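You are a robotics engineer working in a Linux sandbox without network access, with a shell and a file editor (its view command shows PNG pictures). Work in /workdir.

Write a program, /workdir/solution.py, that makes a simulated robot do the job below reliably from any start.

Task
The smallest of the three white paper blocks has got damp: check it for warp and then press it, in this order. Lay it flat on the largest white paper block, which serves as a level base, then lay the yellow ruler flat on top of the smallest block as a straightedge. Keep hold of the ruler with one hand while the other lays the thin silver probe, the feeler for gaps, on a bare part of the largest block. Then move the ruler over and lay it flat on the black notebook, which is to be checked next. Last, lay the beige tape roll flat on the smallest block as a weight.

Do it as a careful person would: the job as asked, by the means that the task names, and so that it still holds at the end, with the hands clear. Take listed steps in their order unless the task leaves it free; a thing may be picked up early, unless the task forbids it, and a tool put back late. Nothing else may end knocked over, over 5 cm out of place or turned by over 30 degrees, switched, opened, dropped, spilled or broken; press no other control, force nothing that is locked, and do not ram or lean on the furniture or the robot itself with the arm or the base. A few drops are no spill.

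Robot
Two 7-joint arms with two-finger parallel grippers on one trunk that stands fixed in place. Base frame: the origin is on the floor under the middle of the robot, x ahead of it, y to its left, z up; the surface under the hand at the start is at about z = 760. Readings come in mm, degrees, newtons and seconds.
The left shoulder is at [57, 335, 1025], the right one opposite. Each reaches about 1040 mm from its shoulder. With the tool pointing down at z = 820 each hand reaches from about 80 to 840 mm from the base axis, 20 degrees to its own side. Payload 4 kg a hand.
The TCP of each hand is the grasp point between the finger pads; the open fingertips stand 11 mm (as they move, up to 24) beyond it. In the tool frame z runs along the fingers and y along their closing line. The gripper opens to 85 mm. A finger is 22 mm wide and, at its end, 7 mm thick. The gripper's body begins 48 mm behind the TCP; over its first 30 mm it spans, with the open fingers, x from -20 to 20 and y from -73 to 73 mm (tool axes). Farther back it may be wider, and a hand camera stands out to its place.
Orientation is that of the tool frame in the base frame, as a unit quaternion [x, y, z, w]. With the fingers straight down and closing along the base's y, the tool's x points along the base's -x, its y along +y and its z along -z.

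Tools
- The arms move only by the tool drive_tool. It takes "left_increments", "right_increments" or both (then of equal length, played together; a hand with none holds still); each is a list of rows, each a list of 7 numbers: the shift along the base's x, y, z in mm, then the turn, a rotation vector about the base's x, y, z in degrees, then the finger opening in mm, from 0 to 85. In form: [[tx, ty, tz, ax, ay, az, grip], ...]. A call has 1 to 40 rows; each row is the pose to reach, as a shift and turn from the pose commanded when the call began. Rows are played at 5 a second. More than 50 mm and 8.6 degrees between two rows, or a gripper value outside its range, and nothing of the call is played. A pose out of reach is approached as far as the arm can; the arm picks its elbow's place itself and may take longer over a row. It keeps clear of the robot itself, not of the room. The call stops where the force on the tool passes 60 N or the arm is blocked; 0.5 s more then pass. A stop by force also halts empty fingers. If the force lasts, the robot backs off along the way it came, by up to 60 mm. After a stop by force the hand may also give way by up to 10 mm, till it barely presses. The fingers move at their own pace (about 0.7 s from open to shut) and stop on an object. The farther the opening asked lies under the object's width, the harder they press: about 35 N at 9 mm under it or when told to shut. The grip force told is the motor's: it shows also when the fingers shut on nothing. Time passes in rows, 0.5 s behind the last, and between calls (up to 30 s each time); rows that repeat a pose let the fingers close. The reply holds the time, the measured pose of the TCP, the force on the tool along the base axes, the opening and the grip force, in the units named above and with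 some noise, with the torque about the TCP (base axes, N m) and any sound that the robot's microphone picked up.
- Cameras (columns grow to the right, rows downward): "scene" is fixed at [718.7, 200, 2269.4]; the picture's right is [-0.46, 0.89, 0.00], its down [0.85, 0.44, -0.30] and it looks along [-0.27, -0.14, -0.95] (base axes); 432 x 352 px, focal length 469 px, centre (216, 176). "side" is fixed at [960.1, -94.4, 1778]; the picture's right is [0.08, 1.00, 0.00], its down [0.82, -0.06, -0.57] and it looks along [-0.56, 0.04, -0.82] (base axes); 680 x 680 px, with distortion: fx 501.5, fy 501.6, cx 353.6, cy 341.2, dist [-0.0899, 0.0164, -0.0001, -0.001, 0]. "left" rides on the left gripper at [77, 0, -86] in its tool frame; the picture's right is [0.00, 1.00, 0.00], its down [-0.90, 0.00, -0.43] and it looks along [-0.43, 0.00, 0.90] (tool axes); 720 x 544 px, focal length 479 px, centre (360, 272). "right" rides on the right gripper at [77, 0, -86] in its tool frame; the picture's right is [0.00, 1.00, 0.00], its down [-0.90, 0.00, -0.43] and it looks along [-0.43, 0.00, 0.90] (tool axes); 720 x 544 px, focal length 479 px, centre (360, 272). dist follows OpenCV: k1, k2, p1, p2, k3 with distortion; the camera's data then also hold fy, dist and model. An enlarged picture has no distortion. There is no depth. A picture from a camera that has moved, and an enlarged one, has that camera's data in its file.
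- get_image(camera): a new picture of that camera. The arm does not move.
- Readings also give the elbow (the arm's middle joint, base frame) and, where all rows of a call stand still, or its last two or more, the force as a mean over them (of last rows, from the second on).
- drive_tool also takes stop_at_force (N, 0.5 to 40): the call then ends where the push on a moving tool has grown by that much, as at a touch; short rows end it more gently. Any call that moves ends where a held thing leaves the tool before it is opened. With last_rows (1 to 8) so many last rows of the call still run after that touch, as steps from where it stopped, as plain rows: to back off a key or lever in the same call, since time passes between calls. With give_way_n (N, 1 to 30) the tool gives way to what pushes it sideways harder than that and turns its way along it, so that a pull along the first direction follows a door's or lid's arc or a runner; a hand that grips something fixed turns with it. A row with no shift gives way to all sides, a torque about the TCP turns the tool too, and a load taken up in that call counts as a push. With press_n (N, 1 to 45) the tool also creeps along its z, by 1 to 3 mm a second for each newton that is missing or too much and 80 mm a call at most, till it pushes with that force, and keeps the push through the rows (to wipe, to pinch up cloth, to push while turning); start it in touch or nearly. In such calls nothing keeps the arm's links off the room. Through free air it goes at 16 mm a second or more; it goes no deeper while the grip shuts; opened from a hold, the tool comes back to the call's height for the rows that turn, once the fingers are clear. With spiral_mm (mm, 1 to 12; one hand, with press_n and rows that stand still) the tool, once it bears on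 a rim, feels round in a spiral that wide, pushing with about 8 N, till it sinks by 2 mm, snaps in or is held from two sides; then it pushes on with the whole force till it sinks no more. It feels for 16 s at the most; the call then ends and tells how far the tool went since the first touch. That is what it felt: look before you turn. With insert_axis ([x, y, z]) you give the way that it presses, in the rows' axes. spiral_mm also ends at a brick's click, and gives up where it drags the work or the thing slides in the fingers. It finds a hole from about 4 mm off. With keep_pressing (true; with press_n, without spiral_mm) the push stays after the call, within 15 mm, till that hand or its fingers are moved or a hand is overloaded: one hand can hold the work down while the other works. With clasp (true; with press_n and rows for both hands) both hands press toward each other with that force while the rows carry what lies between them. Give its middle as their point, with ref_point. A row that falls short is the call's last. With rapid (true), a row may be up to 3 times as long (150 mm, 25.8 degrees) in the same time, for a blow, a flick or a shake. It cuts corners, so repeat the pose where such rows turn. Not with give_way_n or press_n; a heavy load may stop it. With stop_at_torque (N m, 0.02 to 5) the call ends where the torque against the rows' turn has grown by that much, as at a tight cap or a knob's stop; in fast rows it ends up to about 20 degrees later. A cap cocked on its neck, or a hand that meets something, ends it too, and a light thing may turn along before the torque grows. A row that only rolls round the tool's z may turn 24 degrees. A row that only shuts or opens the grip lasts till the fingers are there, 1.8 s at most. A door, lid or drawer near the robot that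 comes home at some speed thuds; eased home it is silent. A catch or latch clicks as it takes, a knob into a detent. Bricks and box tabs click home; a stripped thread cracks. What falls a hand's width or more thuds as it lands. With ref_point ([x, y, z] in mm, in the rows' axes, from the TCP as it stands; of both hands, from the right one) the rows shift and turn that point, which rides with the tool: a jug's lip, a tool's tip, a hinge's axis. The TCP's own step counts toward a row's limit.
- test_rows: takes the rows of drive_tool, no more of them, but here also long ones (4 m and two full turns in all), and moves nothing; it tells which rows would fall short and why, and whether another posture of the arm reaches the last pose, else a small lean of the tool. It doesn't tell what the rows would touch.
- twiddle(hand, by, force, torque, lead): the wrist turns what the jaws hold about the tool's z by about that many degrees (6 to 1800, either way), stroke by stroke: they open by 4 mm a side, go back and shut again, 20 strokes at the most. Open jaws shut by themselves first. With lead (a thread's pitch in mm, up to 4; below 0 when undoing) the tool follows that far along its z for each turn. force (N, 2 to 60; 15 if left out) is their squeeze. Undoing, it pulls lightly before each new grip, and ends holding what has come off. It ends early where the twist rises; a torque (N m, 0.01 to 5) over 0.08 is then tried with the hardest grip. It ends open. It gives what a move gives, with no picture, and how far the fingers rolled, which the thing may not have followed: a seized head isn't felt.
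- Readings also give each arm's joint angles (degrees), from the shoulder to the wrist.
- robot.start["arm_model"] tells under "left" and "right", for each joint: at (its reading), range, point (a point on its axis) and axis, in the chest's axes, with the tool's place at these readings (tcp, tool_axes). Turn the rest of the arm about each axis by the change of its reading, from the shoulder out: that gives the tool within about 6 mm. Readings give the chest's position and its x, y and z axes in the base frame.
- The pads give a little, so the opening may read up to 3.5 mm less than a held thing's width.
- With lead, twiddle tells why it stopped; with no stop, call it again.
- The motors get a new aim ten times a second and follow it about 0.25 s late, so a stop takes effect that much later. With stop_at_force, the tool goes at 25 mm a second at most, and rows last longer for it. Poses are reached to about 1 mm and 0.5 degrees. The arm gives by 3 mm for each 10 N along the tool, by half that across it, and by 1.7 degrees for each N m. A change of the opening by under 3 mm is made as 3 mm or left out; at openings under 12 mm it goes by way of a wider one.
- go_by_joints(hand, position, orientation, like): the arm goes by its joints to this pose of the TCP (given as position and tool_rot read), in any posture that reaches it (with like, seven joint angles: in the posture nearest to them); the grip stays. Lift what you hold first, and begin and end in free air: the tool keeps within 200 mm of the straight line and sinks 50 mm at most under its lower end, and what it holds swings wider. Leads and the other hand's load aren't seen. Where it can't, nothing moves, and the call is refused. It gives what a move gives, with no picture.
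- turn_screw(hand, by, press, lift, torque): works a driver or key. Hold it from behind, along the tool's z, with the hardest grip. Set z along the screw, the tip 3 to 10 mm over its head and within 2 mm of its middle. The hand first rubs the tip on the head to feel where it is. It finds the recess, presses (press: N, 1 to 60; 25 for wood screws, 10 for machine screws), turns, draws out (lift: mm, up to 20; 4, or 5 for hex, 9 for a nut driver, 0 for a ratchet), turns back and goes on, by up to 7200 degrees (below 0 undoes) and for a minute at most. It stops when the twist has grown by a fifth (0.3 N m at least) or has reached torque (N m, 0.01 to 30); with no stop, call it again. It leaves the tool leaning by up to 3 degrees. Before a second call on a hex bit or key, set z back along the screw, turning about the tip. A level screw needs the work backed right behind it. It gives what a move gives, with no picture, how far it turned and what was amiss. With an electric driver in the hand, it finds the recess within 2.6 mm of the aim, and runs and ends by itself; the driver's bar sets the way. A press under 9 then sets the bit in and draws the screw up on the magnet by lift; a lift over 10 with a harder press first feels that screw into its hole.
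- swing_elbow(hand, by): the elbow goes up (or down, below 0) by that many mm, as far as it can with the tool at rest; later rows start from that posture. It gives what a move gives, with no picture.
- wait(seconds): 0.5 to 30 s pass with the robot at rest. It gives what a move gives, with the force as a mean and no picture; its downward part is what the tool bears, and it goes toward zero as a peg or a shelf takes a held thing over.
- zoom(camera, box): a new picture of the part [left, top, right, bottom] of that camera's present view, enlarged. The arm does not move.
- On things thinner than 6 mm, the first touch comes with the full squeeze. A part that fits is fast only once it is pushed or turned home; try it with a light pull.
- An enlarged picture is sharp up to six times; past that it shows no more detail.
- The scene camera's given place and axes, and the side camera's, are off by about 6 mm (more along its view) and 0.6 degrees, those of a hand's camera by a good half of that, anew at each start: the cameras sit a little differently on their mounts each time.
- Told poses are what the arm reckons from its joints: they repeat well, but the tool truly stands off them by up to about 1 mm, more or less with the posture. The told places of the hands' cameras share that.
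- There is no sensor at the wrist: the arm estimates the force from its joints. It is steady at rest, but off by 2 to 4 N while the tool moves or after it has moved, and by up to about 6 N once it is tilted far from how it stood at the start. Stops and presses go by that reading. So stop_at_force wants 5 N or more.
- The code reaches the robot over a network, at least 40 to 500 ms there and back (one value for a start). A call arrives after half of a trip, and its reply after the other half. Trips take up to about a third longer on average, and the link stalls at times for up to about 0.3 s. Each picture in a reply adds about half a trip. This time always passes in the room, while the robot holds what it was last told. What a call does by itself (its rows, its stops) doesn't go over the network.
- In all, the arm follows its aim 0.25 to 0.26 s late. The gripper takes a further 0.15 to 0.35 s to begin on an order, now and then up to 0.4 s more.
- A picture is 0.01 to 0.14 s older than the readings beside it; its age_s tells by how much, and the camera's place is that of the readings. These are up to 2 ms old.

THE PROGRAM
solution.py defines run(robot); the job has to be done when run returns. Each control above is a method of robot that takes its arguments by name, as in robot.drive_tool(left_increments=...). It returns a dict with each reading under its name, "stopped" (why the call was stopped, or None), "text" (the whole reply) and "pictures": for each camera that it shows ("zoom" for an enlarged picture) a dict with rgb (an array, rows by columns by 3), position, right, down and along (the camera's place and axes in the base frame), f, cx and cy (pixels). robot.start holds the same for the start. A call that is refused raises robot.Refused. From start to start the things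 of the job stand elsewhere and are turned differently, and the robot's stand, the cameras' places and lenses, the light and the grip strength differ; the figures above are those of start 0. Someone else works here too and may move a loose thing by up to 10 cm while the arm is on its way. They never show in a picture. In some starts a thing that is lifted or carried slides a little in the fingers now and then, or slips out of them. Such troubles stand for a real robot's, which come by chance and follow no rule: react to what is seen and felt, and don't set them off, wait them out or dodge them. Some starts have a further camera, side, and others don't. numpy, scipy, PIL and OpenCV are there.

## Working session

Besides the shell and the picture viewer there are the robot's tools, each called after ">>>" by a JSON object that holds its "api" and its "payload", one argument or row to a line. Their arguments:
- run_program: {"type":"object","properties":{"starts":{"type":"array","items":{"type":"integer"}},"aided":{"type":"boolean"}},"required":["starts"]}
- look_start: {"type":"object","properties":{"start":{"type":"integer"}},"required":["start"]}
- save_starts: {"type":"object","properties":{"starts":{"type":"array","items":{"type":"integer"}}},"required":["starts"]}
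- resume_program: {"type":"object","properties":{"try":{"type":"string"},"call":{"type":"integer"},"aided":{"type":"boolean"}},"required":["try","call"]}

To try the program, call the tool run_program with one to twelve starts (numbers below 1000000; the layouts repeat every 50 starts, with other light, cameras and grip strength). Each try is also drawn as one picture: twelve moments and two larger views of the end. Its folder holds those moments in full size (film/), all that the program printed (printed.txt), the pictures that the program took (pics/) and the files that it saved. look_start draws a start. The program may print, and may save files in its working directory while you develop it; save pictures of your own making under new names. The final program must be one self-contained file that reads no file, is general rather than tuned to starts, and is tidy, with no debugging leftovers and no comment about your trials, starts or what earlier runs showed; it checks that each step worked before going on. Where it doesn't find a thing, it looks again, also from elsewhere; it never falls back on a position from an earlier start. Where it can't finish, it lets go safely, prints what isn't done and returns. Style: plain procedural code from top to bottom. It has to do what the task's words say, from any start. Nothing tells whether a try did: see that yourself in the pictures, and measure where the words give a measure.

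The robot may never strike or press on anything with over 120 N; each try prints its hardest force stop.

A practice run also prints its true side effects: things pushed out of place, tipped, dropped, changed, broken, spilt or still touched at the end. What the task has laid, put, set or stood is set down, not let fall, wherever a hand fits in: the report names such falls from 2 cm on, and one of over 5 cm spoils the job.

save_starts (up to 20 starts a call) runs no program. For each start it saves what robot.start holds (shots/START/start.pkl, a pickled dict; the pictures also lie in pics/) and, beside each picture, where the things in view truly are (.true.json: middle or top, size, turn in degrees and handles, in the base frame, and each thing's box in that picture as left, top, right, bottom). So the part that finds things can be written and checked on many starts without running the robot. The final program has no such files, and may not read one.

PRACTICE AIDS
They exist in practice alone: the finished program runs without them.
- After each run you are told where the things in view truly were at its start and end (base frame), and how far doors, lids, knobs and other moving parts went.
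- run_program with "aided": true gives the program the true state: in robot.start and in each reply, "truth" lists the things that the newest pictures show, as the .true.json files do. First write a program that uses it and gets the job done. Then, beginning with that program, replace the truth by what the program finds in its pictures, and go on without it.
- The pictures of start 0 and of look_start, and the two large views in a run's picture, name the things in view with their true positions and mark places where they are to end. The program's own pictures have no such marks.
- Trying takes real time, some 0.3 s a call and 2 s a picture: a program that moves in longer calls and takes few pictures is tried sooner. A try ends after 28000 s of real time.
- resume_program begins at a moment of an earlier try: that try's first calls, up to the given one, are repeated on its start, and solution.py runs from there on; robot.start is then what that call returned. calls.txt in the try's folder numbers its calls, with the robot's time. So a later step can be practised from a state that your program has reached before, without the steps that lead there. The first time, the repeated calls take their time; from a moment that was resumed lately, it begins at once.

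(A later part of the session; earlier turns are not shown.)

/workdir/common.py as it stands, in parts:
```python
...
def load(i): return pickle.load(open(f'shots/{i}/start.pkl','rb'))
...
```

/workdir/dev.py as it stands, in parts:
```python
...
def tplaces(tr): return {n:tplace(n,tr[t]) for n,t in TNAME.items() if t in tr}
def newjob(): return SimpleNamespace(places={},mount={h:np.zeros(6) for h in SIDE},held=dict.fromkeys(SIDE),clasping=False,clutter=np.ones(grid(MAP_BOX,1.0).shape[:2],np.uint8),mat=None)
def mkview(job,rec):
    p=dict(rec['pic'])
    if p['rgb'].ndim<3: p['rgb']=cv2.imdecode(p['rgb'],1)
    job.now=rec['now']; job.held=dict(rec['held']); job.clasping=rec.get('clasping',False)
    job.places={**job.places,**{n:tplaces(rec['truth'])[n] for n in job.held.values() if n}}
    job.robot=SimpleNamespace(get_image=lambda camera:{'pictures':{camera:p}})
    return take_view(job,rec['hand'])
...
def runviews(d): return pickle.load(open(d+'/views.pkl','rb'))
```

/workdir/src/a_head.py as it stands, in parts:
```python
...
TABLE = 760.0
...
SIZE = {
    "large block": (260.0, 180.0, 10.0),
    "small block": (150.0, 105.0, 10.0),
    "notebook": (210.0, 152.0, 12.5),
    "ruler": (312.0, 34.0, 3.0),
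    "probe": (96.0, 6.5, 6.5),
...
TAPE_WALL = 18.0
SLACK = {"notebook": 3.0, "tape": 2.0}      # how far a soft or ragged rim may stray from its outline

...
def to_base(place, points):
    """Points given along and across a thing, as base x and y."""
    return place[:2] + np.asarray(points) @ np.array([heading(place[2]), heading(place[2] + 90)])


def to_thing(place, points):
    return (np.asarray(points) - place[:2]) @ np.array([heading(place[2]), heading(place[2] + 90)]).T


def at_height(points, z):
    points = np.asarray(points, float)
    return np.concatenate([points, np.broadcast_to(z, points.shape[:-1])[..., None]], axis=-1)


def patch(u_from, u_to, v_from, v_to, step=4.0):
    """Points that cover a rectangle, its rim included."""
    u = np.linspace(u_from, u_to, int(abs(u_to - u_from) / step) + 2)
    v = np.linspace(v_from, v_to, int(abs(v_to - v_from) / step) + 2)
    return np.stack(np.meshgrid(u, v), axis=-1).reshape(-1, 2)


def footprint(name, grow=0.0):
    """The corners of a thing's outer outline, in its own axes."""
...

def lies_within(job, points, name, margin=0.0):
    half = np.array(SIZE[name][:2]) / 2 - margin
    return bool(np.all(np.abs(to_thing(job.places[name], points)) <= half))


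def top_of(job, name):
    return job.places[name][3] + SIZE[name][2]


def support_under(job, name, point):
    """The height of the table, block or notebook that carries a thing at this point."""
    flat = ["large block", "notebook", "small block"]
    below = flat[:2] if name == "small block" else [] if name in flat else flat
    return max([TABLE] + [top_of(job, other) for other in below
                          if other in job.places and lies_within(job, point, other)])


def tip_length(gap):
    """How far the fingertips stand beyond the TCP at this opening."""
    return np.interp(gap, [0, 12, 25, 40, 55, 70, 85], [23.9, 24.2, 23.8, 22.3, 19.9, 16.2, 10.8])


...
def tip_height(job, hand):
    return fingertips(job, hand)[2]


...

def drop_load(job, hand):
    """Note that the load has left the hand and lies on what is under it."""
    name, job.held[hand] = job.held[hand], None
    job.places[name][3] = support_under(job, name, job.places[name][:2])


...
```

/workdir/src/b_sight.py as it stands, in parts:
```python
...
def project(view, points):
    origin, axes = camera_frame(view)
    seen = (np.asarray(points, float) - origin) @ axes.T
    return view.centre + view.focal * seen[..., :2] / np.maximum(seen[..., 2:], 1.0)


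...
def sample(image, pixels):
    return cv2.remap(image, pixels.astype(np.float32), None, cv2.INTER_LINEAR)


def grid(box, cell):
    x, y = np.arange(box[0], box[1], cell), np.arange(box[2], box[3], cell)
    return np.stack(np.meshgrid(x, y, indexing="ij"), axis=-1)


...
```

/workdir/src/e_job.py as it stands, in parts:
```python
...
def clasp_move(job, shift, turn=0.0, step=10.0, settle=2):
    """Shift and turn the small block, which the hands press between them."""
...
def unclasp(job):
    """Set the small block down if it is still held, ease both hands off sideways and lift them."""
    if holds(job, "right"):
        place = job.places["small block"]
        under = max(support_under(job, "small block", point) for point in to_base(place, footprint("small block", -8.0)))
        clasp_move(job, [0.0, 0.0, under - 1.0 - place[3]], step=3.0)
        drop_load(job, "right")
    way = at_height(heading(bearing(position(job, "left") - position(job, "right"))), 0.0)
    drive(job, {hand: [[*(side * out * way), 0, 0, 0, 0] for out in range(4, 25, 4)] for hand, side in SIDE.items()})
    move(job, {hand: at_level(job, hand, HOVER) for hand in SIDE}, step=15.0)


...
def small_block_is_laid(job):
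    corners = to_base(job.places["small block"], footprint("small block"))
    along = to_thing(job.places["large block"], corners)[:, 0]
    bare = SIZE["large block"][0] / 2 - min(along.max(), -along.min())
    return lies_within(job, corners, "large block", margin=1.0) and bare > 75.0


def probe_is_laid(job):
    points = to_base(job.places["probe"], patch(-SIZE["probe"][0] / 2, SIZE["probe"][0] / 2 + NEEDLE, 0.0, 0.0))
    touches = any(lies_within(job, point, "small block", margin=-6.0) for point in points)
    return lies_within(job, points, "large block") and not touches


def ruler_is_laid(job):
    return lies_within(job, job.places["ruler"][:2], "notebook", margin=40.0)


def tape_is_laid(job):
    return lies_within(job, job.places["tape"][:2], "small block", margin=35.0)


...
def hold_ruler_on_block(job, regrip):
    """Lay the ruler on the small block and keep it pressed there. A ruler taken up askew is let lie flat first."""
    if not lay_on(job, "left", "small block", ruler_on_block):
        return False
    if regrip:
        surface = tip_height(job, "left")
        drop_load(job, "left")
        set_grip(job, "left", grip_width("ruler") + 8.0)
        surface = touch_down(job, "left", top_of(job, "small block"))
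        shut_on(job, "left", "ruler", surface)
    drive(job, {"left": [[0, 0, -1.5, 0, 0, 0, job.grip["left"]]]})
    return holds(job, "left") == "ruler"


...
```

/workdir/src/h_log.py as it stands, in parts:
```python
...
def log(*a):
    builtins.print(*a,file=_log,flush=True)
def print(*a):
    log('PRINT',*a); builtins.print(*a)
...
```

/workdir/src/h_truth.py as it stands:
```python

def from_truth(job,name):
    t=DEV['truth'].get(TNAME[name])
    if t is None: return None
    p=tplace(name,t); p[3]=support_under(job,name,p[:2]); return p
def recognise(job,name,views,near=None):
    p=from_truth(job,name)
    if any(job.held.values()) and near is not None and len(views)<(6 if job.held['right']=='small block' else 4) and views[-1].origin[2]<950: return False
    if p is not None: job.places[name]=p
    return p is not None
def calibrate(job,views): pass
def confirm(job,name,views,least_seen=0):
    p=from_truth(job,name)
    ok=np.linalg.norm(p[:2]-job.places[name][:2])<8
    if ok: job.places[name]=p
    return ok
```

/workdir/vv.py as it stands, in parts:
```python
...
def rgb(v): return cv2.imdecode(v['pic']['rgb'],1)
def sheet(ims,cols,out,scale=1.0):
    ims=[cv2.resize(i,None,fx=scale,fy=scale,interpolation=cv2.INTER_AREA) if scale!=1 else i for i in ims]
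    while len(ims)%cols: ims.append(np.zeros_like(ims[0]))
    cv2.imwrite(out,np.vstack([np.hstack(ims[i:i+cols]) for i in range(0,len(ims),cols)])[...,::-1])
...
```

```bash
cd /workdir && cat dev.py t_survey.py vv.py summ.py; ls runs; ls runs/010_start12; sed -n 205,275p runs/010_start12/log.txt | cut -c1-220
```

```text
import pickle,glob,os,numpy as np,cv2,time
from types import SimpleNamespace
G={}
exec(''.join(open('src/'+f).read() for f in ('a_head.py','b_sight.py','c_find.py')),G)
globals().update({k:v for k,v in G.items() if not k.startswith('__')})
TNAME={'large block':'large paper block','small block':'postcard block','notebook':'notebook','ruler':'ruler','probe':'stirring probe','tape':'masking tape'}
def tplace(name,t):
    yaw=t['yaw']+(90 if name=='notebook' else 0); c=np.array(t['centre'][:2],float)
    if name=='probe': c=c-22*heading(yaw)
    return np.array([*c,yaw,t['centre'][2]-{'large block':5,'small block':5,'notebook':6,'ruler':1.4,'probe':3.4,'tape':12.4}[name]])
def tplaces(tr): return {n:tplace(n,tr[t]) for n,t in TNAME.items() if t in tr}
def newjob(): return SimpleNamespace(places={},mount={h:np.zeros(6) for h in SIDE},held=dict.fromkeys(SIDE),clasping=False,clutter=np.ones(grid(MAP_BOX,1.0).shape[:2],np.uint8),mat=None)
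def mkview(job,rec):
    p=dict(rec['pic'])
    if p['rgb'].ndim<3: p['rgb']=cv2.imdecode(p['rgb'],1)
    job.now=rec['now']; job.held=dict(rec['held']); job.clasping=rec.get('clasping',False)
    job.places={**job.places,**{n:tplaces(rec['truth'])[n] for n in job.held.values() if n}}
    job.robot=SimpleNamespace(get_image=lambda camera:{'pictures':{camera:p}})
    return take_view(job,rec['hand'])
def shot(i):
    from common import load,truth
    s=load(i); return [dict(hand=h,pic=s['pictures'][h],now=s,held=dict.fromkeys(SIDE),truth=truth(i)) for h in SIDE]
def runviews(d): return pickle.load(open(d+'/views.pkl','rb'))
import sys
from dev import *
from multiprocessing import Pool
cv2.setNumThreads(1)
def err(n,p,t):
    e=p-t; e[2]=0 if n=='tape' else wrap(e[2],360 if n=='probe' else 180); return np.round(e[:3],1).tolist()
def one(d):
    R=runviews(d); job=newjob(); ns=sum(1 for r in R[:8] if r['who'][-1]=='survey'); V=[mkview(job,r) for r in R[:ns]]
    t0=time.process_time(); calibrate(job,V); t1=time.process_time()
    T=tplaces(R[ns-1]['truth']); out=[f"{d} L{np.round(job.mount['left'],1)} R{np.round(job.mount['right'],1)} cal {t1-t0:.1f}s"]
    for n in SIZE:
        ok=recognise(job,n,V); f=job.last_fit
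        out.append(f"   {n:12s}{ok} seen {f[0]:.2f} agree {f[1]:.2f} 2nd {f[2][-2]} {err(n,job.places[n],T[n]) if ok and n in T else ''}")
    out[0]+=f' rec {time.process_time()-t1:.1f}s'
    pickle.dump((job.mount,job.places),open(d+'/cal.pkl','wb'))
    return '\n'.join(out)
if __name__=='__main__':
    with Pool(os.cpu_count()) as p:
        for o in p.map(one,sorted(glob.glob('runs/'+sys.argv[1]))): print(o)
import pickle,sys,cv2,numpy as np,glob
def rgb(v): return cv2.imdecode(v['pic']['rgb'],1)
def sheet(ims,cols,out,scale=1.0):
    ims=[cv2.resize(i,None,fx=scale,fy=scale,interpolation=cv2.INTER_AREA) if scale!=1 else i for i in ims]
    while len(ims)%cols: ims.append(np.zeros_like(ims[0]))
    cv2.imwrite(out,np.vstack([np.hstack(ims[i:i+cols]) for i in range(0,len(ims),cols)])[...,::-1])
if __name__=='__main__':
    d='runs/'+sys.argv[1]; V=pickle.load(open(d+'/views.pkl','rb'))
    if len(sys.argv)==2:
        for i,v in enumerate(V): print(i,v['hand'],v['who'],v['subject'],v['held'])
    else:
        idx=[int(a) for a in sys.argv[3:]]; ims=[]
        for i in idx:
            im=rgb(V[i]).copy(); cv2.putText(im,f"{i} {V[i]['subject']}",(5,25),0,0.8,(255,0,255),2); ims.append(im)
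        sheet(ims,min(len(ims),3 if len(ims)>4 else 2),'v/s.png',float(sys.argv[2]))
import sys,glob,re,os
# summary of the last N runs: notable lines only
n=int(sys.argv[1]); ds=sorted(glob.glob('runs/*'),key=lambda d:(int(os.path.basename(d).split('_')[0]),))[-n:]
for d in ds:
    if not os.path.exists(d+'/log.txt'): print('==',d,'no log'); continue
    L=open(d+'/log.txt').read().splitlines(); print('==',d,len(L))
    for i,l in enumerate(L):
        bad=any(k in l for k in ('PRINT','False','slide_free','give_up','short','sound','thud')) or ('stopped' in l and not l.rstrip().endswith('touch')) or l.startswith('find')
        m=re.search(r'free (-?[\d.]+)',l)
        if m and float(m.group(1))<5: bad=True
        m=re.search(r'ERR \[(.*)\]',l)
        if m:
            e=[abs(float(x)) for x in m.group(1).split(',')]
            if max(e[:2])>float(os.environ.get('TOL',4)) or e[2]>2 or e[3]>3: bad=True
        if bad and 'PRINT Done' not in l: print('  ',i,l.strip()[:200])
003_start0
004_start0
005_start0
006_start0
007_start1
007_start10
007_start11
007_start15
007_start2
007_start20
007_start23
007_start3
007_start6
007_start8
008_start15
008_start3
009_start20
010_start10
010_start12
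010_start2
010_start20
010_start25
010_start27
010_start3
010_start8
calls.pkl
calls.txt
film
film.png
log.txt
pics
printed.txt
solution.py
views.pkl
try_pinch right tape
    105 t198.1 try_pinch |r [506.5, -534.8, 847.1] y-46 F[-1.1, -2.0, -0.3] g36.0 j129 
    view 34 right still_there tape
   confirm tape True [540.0, -504.0, 34.0, 760.0] ERR [0.0, 0.0, 0.0, 0.4] cpu 0.0 
    107 t201.0 try_pinch |r [506.0, -538.1, 822.5] y-46 F[0.2, -0.5, 0.2] g36.0 j128 
    108 t205.2 touch_down |r [506.1, -538.0, 783.5] y-46 F[-1.1, -0.3, 1.4] g36.0 j126 stopped in row 16 (right hand): touch
    view 35 right still_there tape
   confirm tape True [540.0, -504.0, 34.0, 760.0] ERR [0.0, 0.0, 0.0, 0.4] cpu 0.0 
    110 t206.9 shut_on |r [506.0, -538.4, 788.7] y-46 F[-0.9, -0.2, -1.9] g36.0 j126 
    111 t208.9 set_grip |r [506.0, -538.3, 788.4] y-46 F[-1.2, 0.0, -1.5] g18.0 j126 
        >> masking tape [539.0, -506.0, 773.0] 33.0 tilt 0
    112 t210.9 try_pinch |r [505.9, -538.5, 823.7] y-46 F[0.4, -0.7, -2.6] g16.7 j129 
        >> masking tape [539.0, -506.0, 808.0] 30.0 tilt 0
  -> try_pinch True
lay_on right small block
    113 t214.2 lay_on |r [508.5, -250.5, 824.0] y-46 F[-0.5, -1.9, -2.5] g16.3 j93 
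        >> masking tape [541.0, -218.0, 804.0] 29.0 tilt 0
    114 t217.6 lay_on |r [511.0, 39.3, 823.3] y-46 F[-0.7, -1.7, -0.7] g16.3 j73 
        >> masking tape [544.0, 71.0, 803.0] 29.0 tilt 0
    view 36 right still_there small block
   confirm small block True [545.0, 71.0, 5.0, 770.0] ERR [0.0, 0.0, 0.0, 0.0] cpu 0.0 
    116 t219.3 lay_on |r [511.6, 37.9, 824.2] y-46 F[-1.6, -0.3, -1.3] g16.3 j73 
        >> masking tape [544.0, 70.0, 804.0] 29.0 tilt 1
    117 t221.5 touch_down |r [510.8, 38.6, 812.7] y-46 F[-1.2, -0.5, 1.5] g16.3 j73 stopped in row 6 (right hand): touch
        >> masking tape [544.0, 71.0, 792.0] 29.0 tilt 0
    118 t223.1 touch_down |r [511.1, 38.6, 812.7] y-46 F[-1.1, -0.8, 0.6] g16.3 j73 stopped in row 3 (right hand): touch
PRINT The tape did not come to rest on the small block.
find_under_load right small block
    119 t224.3 find_under_load |r [510.9, 38.3, 820.2] y-46 F[-0.6, -0.2, -4.1] g16.3 j73 
        >> masking tape [544.0, 70.0, 800.0] 29.0 tilt 0
    120 t225.4 find_under_load |r [517.8, 30.7, 823.9] y-46 F[0.1, 0.3, -2.0] g16.3 j74 
        >> masking tape [550.0, 63.0, 803.0] 29.0 tilt 1
    view 37 right find_under_load small block
   recognise small block False [545.0, 71.0, 5.0, 770.0] ERR [0.0, 0.0, 0.0, 0.0] cpu 0.0 
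    122 t228.0 find_under_load |r [544.3, -81.8, 823.3] y-46 F[-0.9, 0.1, -1.2] g16.3 j82 
        >> masking tape [577.0, -50.0, 803.0] 30.0 tilt 0
    view 38 right find_under_load small block
   recognise small block False [545.0, 71.0, 5.0, 770.0] ERR [0.0, 0.0, 0.0, 0.0] cpu 0.0 
    124 t230.6 find_under_load |r [630.8, -0.1, 822.7] y-46 F[-1.1, -1.7, -1.9] g16.3 j89 
        >> masking tape [664.0, 32.0, 802.0] 29.0 tilt 0
    view 39 right find_under_load small block
   recognise small block False [545.0, 71.0, 5.0, 770.0] ERR [0.0, 0.0, 0.0, 0.0] cpu 0.0 
    126 t233.4 find_under_load |r [583.1, 93.4, 824.4] y-46 F[0.8, -0.6, -0.9] g16.3 j82 
        >> masking tape [616.0, 126.0, 804.0] 30.0 tilt 0
    view 40 right find_under_load small block
   recognise small block True [545.0, 71.0, 5.0, 770.0] ERR [0.0, 0.0, 0.0, 0.0] cpu 0.0 
    128 t236.5 lay_on |r [511.2, 39.8, 824.0] y-46 F[-0.6, -0.4, -1.6] g16.3 j73 
        >> masking tape [544.0, 72.0, 804.0] 29.0 tilt 0
    view 41 right still_there small block
   confirm small block True [545.0, 71.0, 5.0, 770.0] ERR [0.0, 0.0, 0.0, 0.0] cpu 0.0 
    130 t238.3 lay_on |r [511.5, 38.1, 823.3] y-46 F[-0.4, 0.4, -1.5] g16.3 j73 
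    131 t240.5 touch_down |r [511.2, 38.2, 812.7] y-46 F[-0.8, -0.1, 1.2] g16.3 j73 stopped in row 6 (right hand): touch
        >> masking tape [544.0, 70.0, 793.0] 29.0 tilt 0
    132 t242.2 touch_down |r [511.2, 38.1, 812.7] y-46 F[-0.9, -0.7, 1.6] g16.3 j73 stopped in row 3 (right hand): touch
PRINT The tape did not come to rest on the small block.
find_under_load right small block
    133 t243.3 find_under_load |r [511.9, 38.0, 820.1] y-46 F[-1.2, -0.1, -2.4] g16.3 j73 
        >> masking tape [545.0, 70.0, 800.0] 29.0 tilt 0
    134 t244.6 find_under_load |r [517.3, 31.1, 823.6] y-46 F[-2.0, -0.8, -0.9] g16.3 j74 
        >> masking tape [550.0, 63.0, 803.0] 29.0 tilt 0
    view 42 right find_under_load small block
   recognise small block False [545.0, 71.0, 5.0, 770.0] ERR [0.0, 0.0, 0.0, 0.0] cpu 0.0 
    136 t247.9 find_under_load |r [544.8, -83.4, 823.3] y-46 F[-0.8, -1.1, -1.4] g16.3 j83 
        >> masking tape [577.0, -51.0, 803.0] 29.0 tilt 0
    view 43 right find_under_load small block
   recognise small block False [545.0, 71.0, 5.0, 770.0] ERR [0.0, 0.0, 0.0, 0.0] cpu 0.0 
    138 t251.5 find_under_load |r [629.4, 1.7, 824.8] y-46 F[1.4, -1.1, -2.8] g16.3 j89 
        >> masking tape [662.0, 34.0, 804.0] 30.0 tilt 0
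    view 44 right find_under_load small block
   recognise small block False [545.0, 71.0, 5.0, 770.0] ERR [0.0, 0.0, 0.0, 0.0] cpu 0.0 
    140 t254.3 find_under_load |r [583.4, 93.2, 823.6] y-46 F[-0.9, -0.3, -1.5] g16.3 j82 
```

```bash
cd /workdir && python3 vv.py 010_start3 && python3 vv.py 010_start3 0.75 0 1 2 3 4 5
```

```text
0 left ['run', 'run', 'survey'] None {'left': None, 'right': None}
1 right ['run', 'run', 'survey'] None {'left': None, 'right': None}
2 left ['run', 'run', 'survey'] None {'left': None, 'right': None}
3 right ['run', 'run', 'survey'] None {'left': None, 'right': None}
4 left ['run', 'run', 'survey'] None {'left': None, 'right': None}
5 right ['run', 'run', 'survey'] None {'left': None, 'right': None}
6 left ['lay_small_block', 'try_clasp', 'still_there'] small block {'left': None, 'right': None}
7 right ['lay_small_block', 'try_clasp', 'still_there'] small block {'left': None, 'right': None}
8 left ['lay_small_block', 'try_clasp', 'still_there'] small block {'left': None, 'right': None}
9 right ['lay_small_block', 'try_clasp', 'still_there'] small block {'left': None, 'right': None}
10 left ['lay_small_block', 'carry_to_large_block', 'still_there'] large block {'left': None, 'right': 'small block'}
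11 right ['lay_small_block', 'carry_to_large_block', 'still_there'] large block {'left': None, 'right': 'small block'}
12 right ['run', 'lay_small_block', 'locate'] large block {'left': None, 'right': None}
13 right ['pick_up', 'try_pinch', 'still_there'] probe {'left': None, 'right': None}
14 right ['pick_up', 'try_pinch', 'still_there'] probe {'left': None, 'right': None}
15 left ['pick_up', 'try_pinch', 'still_there'] ruler {'left': None, 'right': 'probe'}
16 left ['pick_up', 'try_pinch', 'still_there'] ruler {'left': None, 'right': 'probe'}
17 left ['hold_ruler_on_block', 'lay_on', 'still_there'] small block {'left': 'ruler', 'right': 'probe'}
18 left ['hold_ruler_on_block', 'lay_on', 'still_there'] small block {'left': 'ruler', 'right': 'probe'}
19 right ['check_for_warp', 'lay_on', 'still_there'] large block {'left': 'ruler', 'right': 'probe'}
20 right ['check_for_warp', 'lay_on', 'still_there'] large block {'left': 'ruler', 'right': 'probe'}
21 right ['run', 'check_for_warp', 'still_there'] probe {'left': 'ruler', 'right': None}
22 left ['move_onto', 'lay_on', 'still_there'] notebook {'left': 'ruler', 'right': None}
23 left ['move_onto', 'lay_on', 'still_there'] notebook {'left': 'ruler', 'right': None}
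24 left ['run', 'move_onto', 'locate'] notebook {'left': None, 'right': None}
25 right ['run', 'run', 'locate'] large block {'left': None, 'right': None}
26 right ['pick_up', 'try_pinch', 'still_there'] tape {'left': None, 'right': None}
27 right ['pick_up', 'try_pinch', 'still_there'] tape {'left': None, 'right': None}
28 right ['move_onto', 'lay_on', 'still_there'] small block {'left': None, 'right': 'tape'}
29 right ['move_onto', 'lay_on', 'still_there'] small block {'left': None, 'right': 'tape'}
30 right ['run', 'move_onto', 'locate'] small block {'left': None, 'right': None}
```

View /workdir/v/s.png

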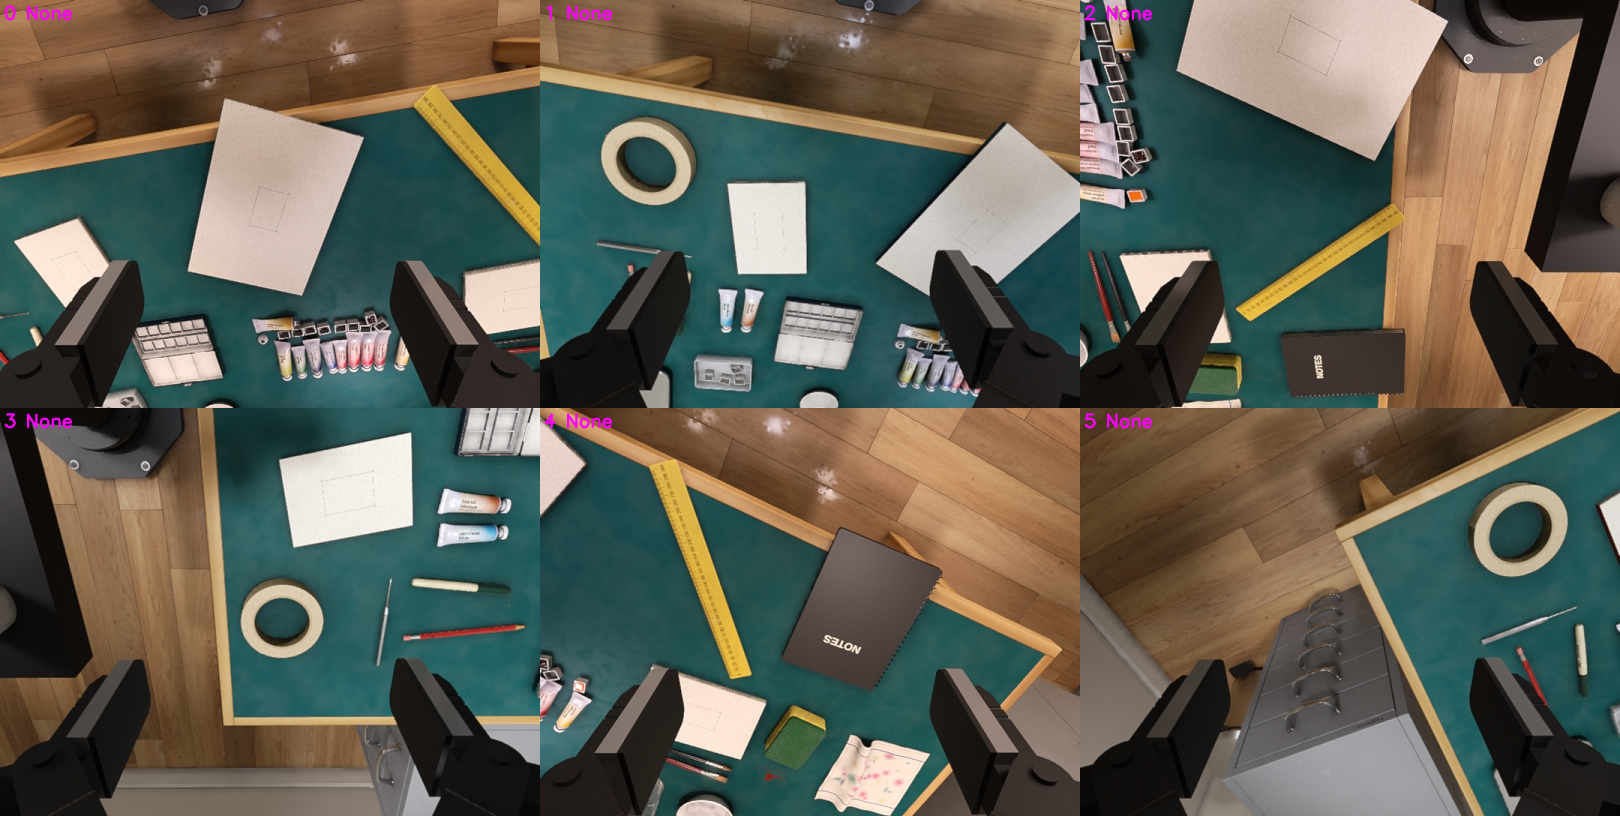

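```bash
cd /workdir && python3 - <<'E'
import pickle,cv2,numpy as np
from vv import *
V=pickle.load(open('runs/010_start3/views.pkl','rb'))
ims=[]
for i in range(6,31):
    im=rgb(V[i]).copy(); cv2.putText(im,f"{i} {V[i]['subject']}",(5,40),0,1.4,(255,0,255),3); ims.append(im)
sheet(ims,5,'v/s.png',0.5)
E
```

```text
(no output)
```

View /workdir/v/s.png

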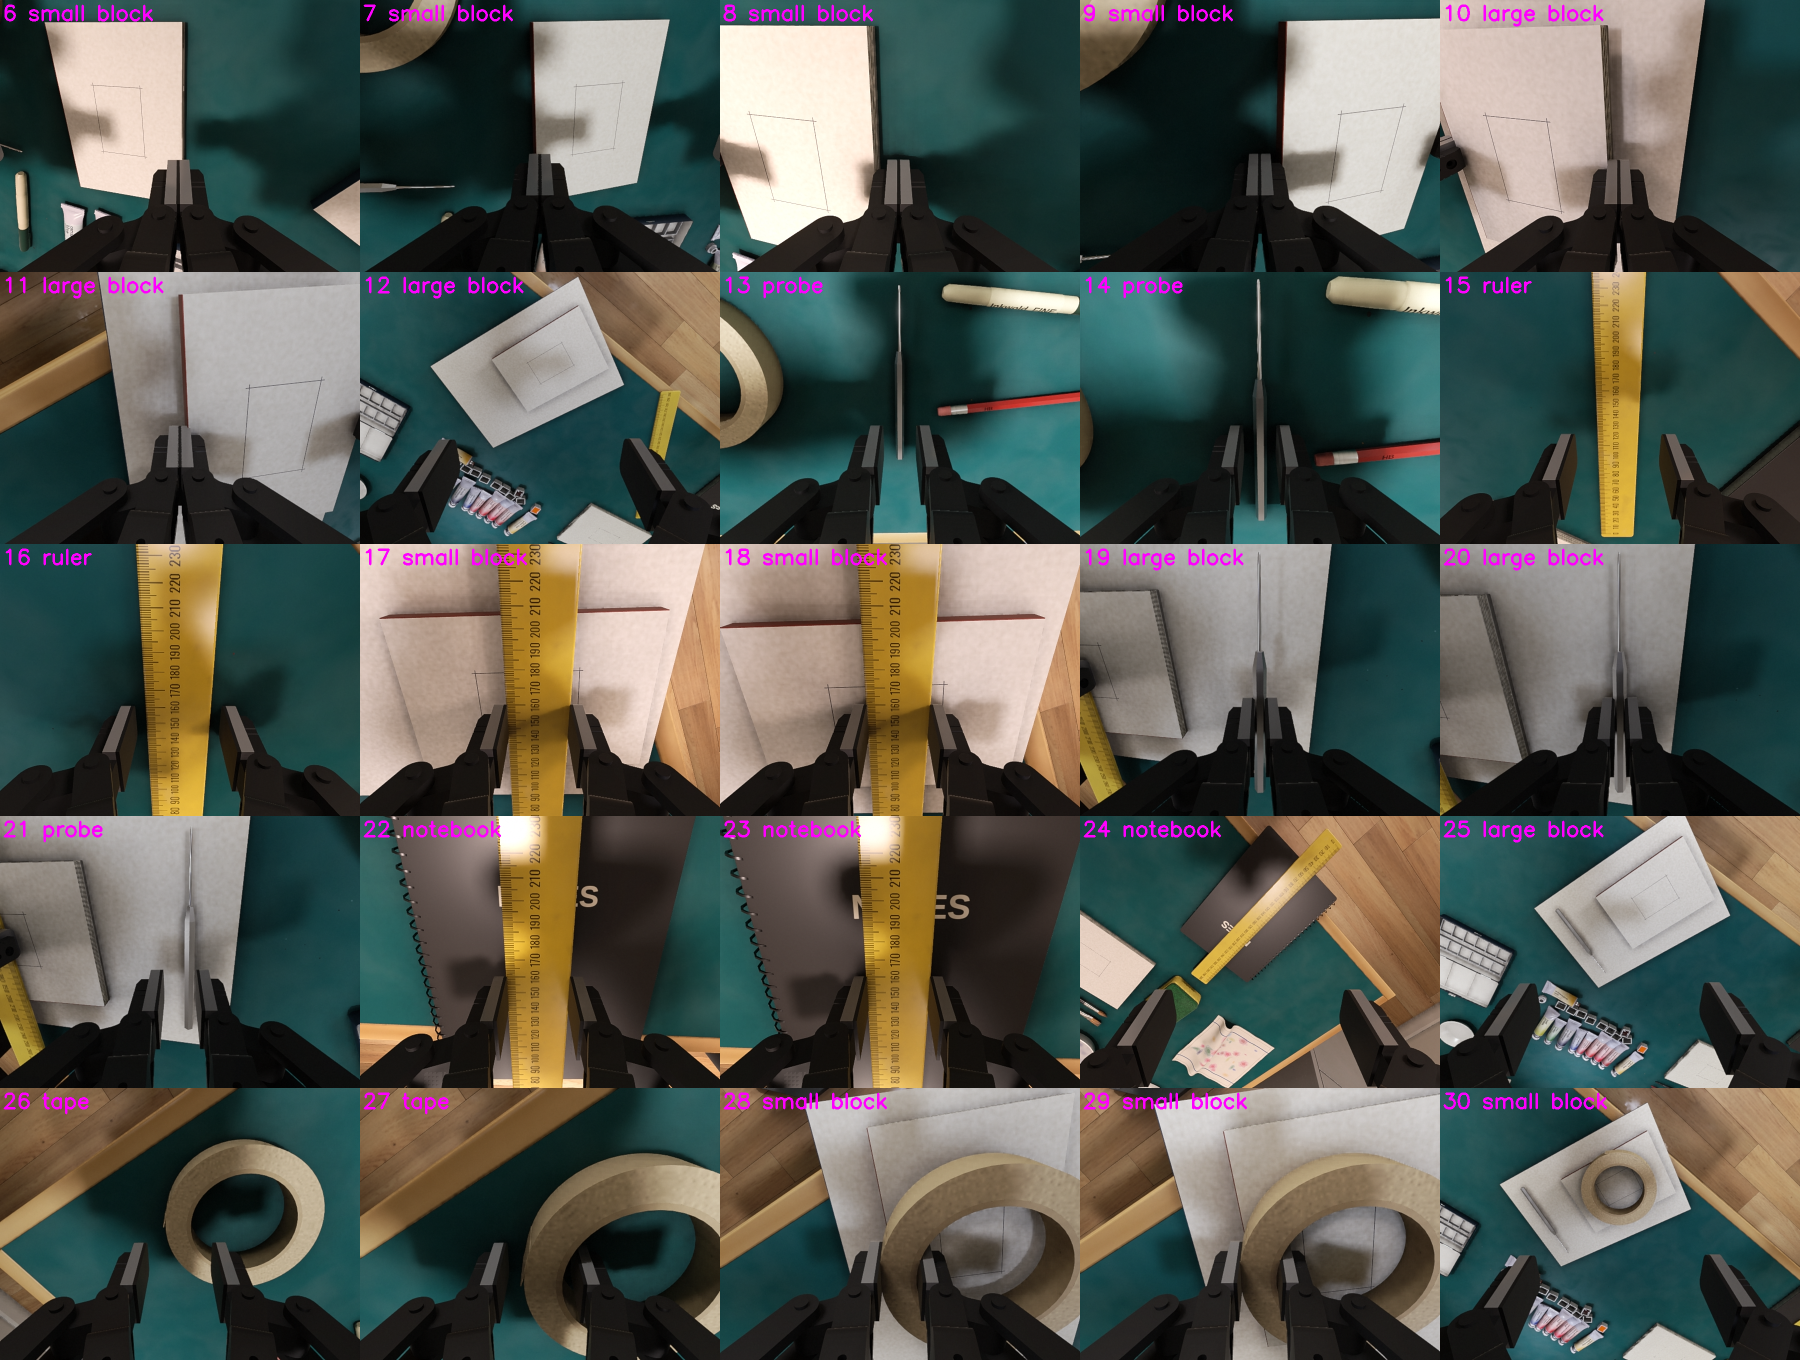

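```bash
cd /workdir && cat > dist.py <<'E'
import re,glob,sys,numpy as np,pickle
# list jumps of things not held, from the logs
for d in sorted(glob.glob('runs/'+sys.argv[1])):
    try: L=open(d+'/log.txt').read().splitlines()
    except: continue
    V=pickle.load(open(d+'/views.pkl','rb'))
    last={}
    for v in V[:6]:
        for n,t in v['truth'].items(): last.setdefault(n,np.array(t['centre']))
    prev='';step=''
    for i,l in enumerate(L):
        m=re.match(r'\s+>> (.*?) \[(.*)\] (\S+)',l)
        if m:
            n=m.group(1);c=np.array([float(x) for x in m.group(2).split(',')])
            if n in last and np.linalg.norm((c-last[n])[:2])>20 and abs(c[2]-last[n][2])<2 and c[2]<(795 if 'tape' in n else 784 if 'ruler' in n else 780):
                print(d[5:],i,n,last[n],'->',c,round(float(np.linalg.norm(c-last[n]))),'|',step,'|',prev[:60].strip())
            last[n]=c
        elif l.startswith('    ') and '|' in l: prev=l
        elif not l.startswith(' '): step=l
E
python3 dist.py '0*'
```

```text
007_start10 37 large paper block [480. 100. 765.] -> [448.  29. 765.] 78 | try_clasp | 17 t37.9 clasp_move |l [483.9, 217.4, 816.2] y3 F[-0.9,
007_start11 37 large paper block [474.  88. 765.] -> [506.  31. 765.] 65 | try_clasp | 17 t37.1 clasp_move |l [517.2, 145.9, 815.5] y-2 F[3.6,
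007_start11 115 ruler [560. 350. 761.] -> [584. 350. 761.] 24 | slide_free left ruler | 59 t116.7 slide_free |l [584.7, 350.2, 787.0] y90 F[-1.1
007_start2 61 stirring probe [ 566. -196.  764.] -> [ 556. -127.  763.] 70 | try_pinch right probe | 30 t50.8 try_pinch |r [565.5, -229.2, 808.6] y-90 F[-1.3
007_start20 36 large paper block [430.  50. 765.] -> [486.  51. 765.] 56 | try_clasp | 17 t31.3 clasp_move |l [424.2, 172.1, 815.7] y-0 F[0.5,
007_start3 30 postcard block [ 575. -175.  765.] -> [ 558. -139.  765.] 40 | try_clasp | 13 t15.6 try_clasp |l [563.0, -106.7, 813.6] y10 F[1.1,Traceback (most recent call last):
  File "/workdir/dist.py", line 6, in <module>
    V=pickle.load(open(d+'/views.pkl','rb'))
                  ~~~~^^^^^^^^^^^^^^^^^^^^^
FileNotFoundError: [Errno 2] No such file or directory: 'runs/008_start15/views.pkl'
```

```bash
cd /workdir && python3 dist.py '010*'; python3 dist.py '007_start[68]'; python3 dist.py '007_start23'; python3 dist.py '009*'; cat runs/010_start12/printed.txt
```

```text
010_start12 25 postcard block [ 450. -165.  765.] -> [ 438. -137.  765.] 30 | try_clasp | 13 t21.2 try_clasp |l [404.8, -111.6, 812.7] y40 F[-1.8,
010_start20 79 ruler [510. 350. 761.] -> [535. 350. 761.] 25 | slide_free left ruler | 44 t86.6 slide_free |l [533.5, 351.3, 786.6] y0 F[-2.3,
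A hand met something beside the small block.
The ruler is not in the left hand.
The tape did not come to rest on the small block.
The tape did not come to rest on the small block.
Done.Traceback (most recent call last):
  File "/workdir/dist.py", line 6, in <module>
    V=pickle.load(open(d+'/views.pkl','rb'))
                  ~~~~^^^^^^^^^^^^^^^^^^^^^
FileNotFoundError: [Errno 2] No such file or directory: 'runs/009_start20/views.pkl'
```

```bash
cd /workdir && cp src/c_find.py src/old_c_find.txt && python3 - <<'E'
import re
p='src/a_head.py'; s=open(p).read()
old=s[s.index('def support_under'):s.index('def tip_length')]
new='''def support_under(job, name, place):
    """The height of the table, or of the highest thing that this one overlaps and can lie on."""
    length, width, _ = SIZE[name]
    points = to_base(place, patch(-length / 2, length / 2, -width / 2, width / 2, step=10.0))
    if name == "tape":
        points = to_base(place, footprint(name))
    return max([TABLE] + [top_of(job, other) for other in RESTS_ON[name] if other in job.places
                          and other not in job.held.values() and depth_in(job, points, other).max() > 6.0])


'''
s=s.replace(old,new)
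old=s[s.index('def lies_within'):s.index('def top_of')]
new='''def depth_in(job, points, name):
    """How far each point lies inside a thing's outline; under zero it is outside."""
    length, width, _ = SIZE[name]
    u, v = np.abs(to_thing(job.places[name], points)).T
    return length / 2 - np.hypot(u, v) if name == "tape" else np.minimum(length / 2 - u, width / 2 - v)


'''
s=s.replace(old,new)
s=s.replace('''SLACK = {''','''FLAT = ("large block", "notebook", "small block")
RESTS_ON = {"large block": (), "notebook": (), "small block": FLAT[:2], "tape": FLAT,
            "ruler": (*FLAT, "tape"), "probe": (*FLAT, "tape")}
SLACK = {''')
s=s.replace('support_under(job, name, job.places[name][:2])','support_under(job, name, job.places[name])')
open(p,'w').write(s)

p='src/e_job.py'; s=open(p).read()
s=s.replace('''        under = max(support_under(job, "small block", point) for point in to_base(place, footprint("small block", -8.0)))
        clasp_move(job, [0.0, 0.0, under - 1.0 - place[3]], step=3.0)''','''        clasp_move(job, [0.0, 0.0, support_under(job, "small block", place) - 1.0 - place[3]], step=3.0)''')
s=s.replace('return lies_within(job, corners, "large block", margin=1.0) and bare > 75.0','return depth_in(job, corners, "large block").min() > 1.0 and bare > 75.0')
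s=s.replace('''    touches = any(lies_within(job, point, "small block", margin=-6.0) for point in points)
    return lies_within(job, points, "large block") and not touches''','''    return depth_in(job, points, "large block").min() > 0.0 and depth_in(job, points, "small block").max() < -6.0''')
s=s.replace('lies_within(job, job.places["ruler"][:2], "notebook", margin=40.0)','depth_in(job, job.places["ruler"][:2], "notebook") > 40.0')
s=s.replace('lies_within(job, job.places["tape"][:2], "small block", margin=35.0)','depth_in(job, job.places["tape"][:2], "small block") > 35.0')
s=s.replace('''        surface = tip_height(job, "left")
        drop_load''','''        drop_load''')
open(p,'w').write(s)
p='src/h_truth.py'; s=open(p).read()
s=s.replace('support_under(job,name,p[:2])','support_under(job,name,p)'); open(p,'w').write(s)
E
grep -n "lies_within" src/*.py; python3 - <<'E'
import pickle,cv2,numpy as np,glob
from dev import *
# crops of the probe, rectified, in all survey views and later views
rows=[]
for d in sorted(glob.glob('runs/010*')):
    R=runviews(d); job=newjob(); tiles=[]
    for i,r in enumerate(R):
        T=tplaces(r['truth'])
        if 'probe' not in T or 'probe' in r['held'].values(): continue
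        v=mkview(job,r); p=T['probe']
        g=grid((-70,110,-20,20),0.5); px=project(v,at_height(to_base(p,g),p[3]+3))
        if sample(v.clear,px)[40:-40,30:50].mean()<0.6: continue
        t=sample(v.rgb,px).astype(np.uint8).copy(); cv2.putText(t,str(i),(2,15),0,0.5,(255,0,255),1); tiles.append(t)
    tiles=tiles[:11]+[np.zeros_like(tiles[0])]*(11-len(tiles[:11]))
    rows.append(np.hstack(tiles))
cv2.imwrite('v/s.png',np.vstack([np.hstack(rows[i:i+2]) for i in range(0,8,2)])[...,::-1])
E
```

```text
(no output)
```

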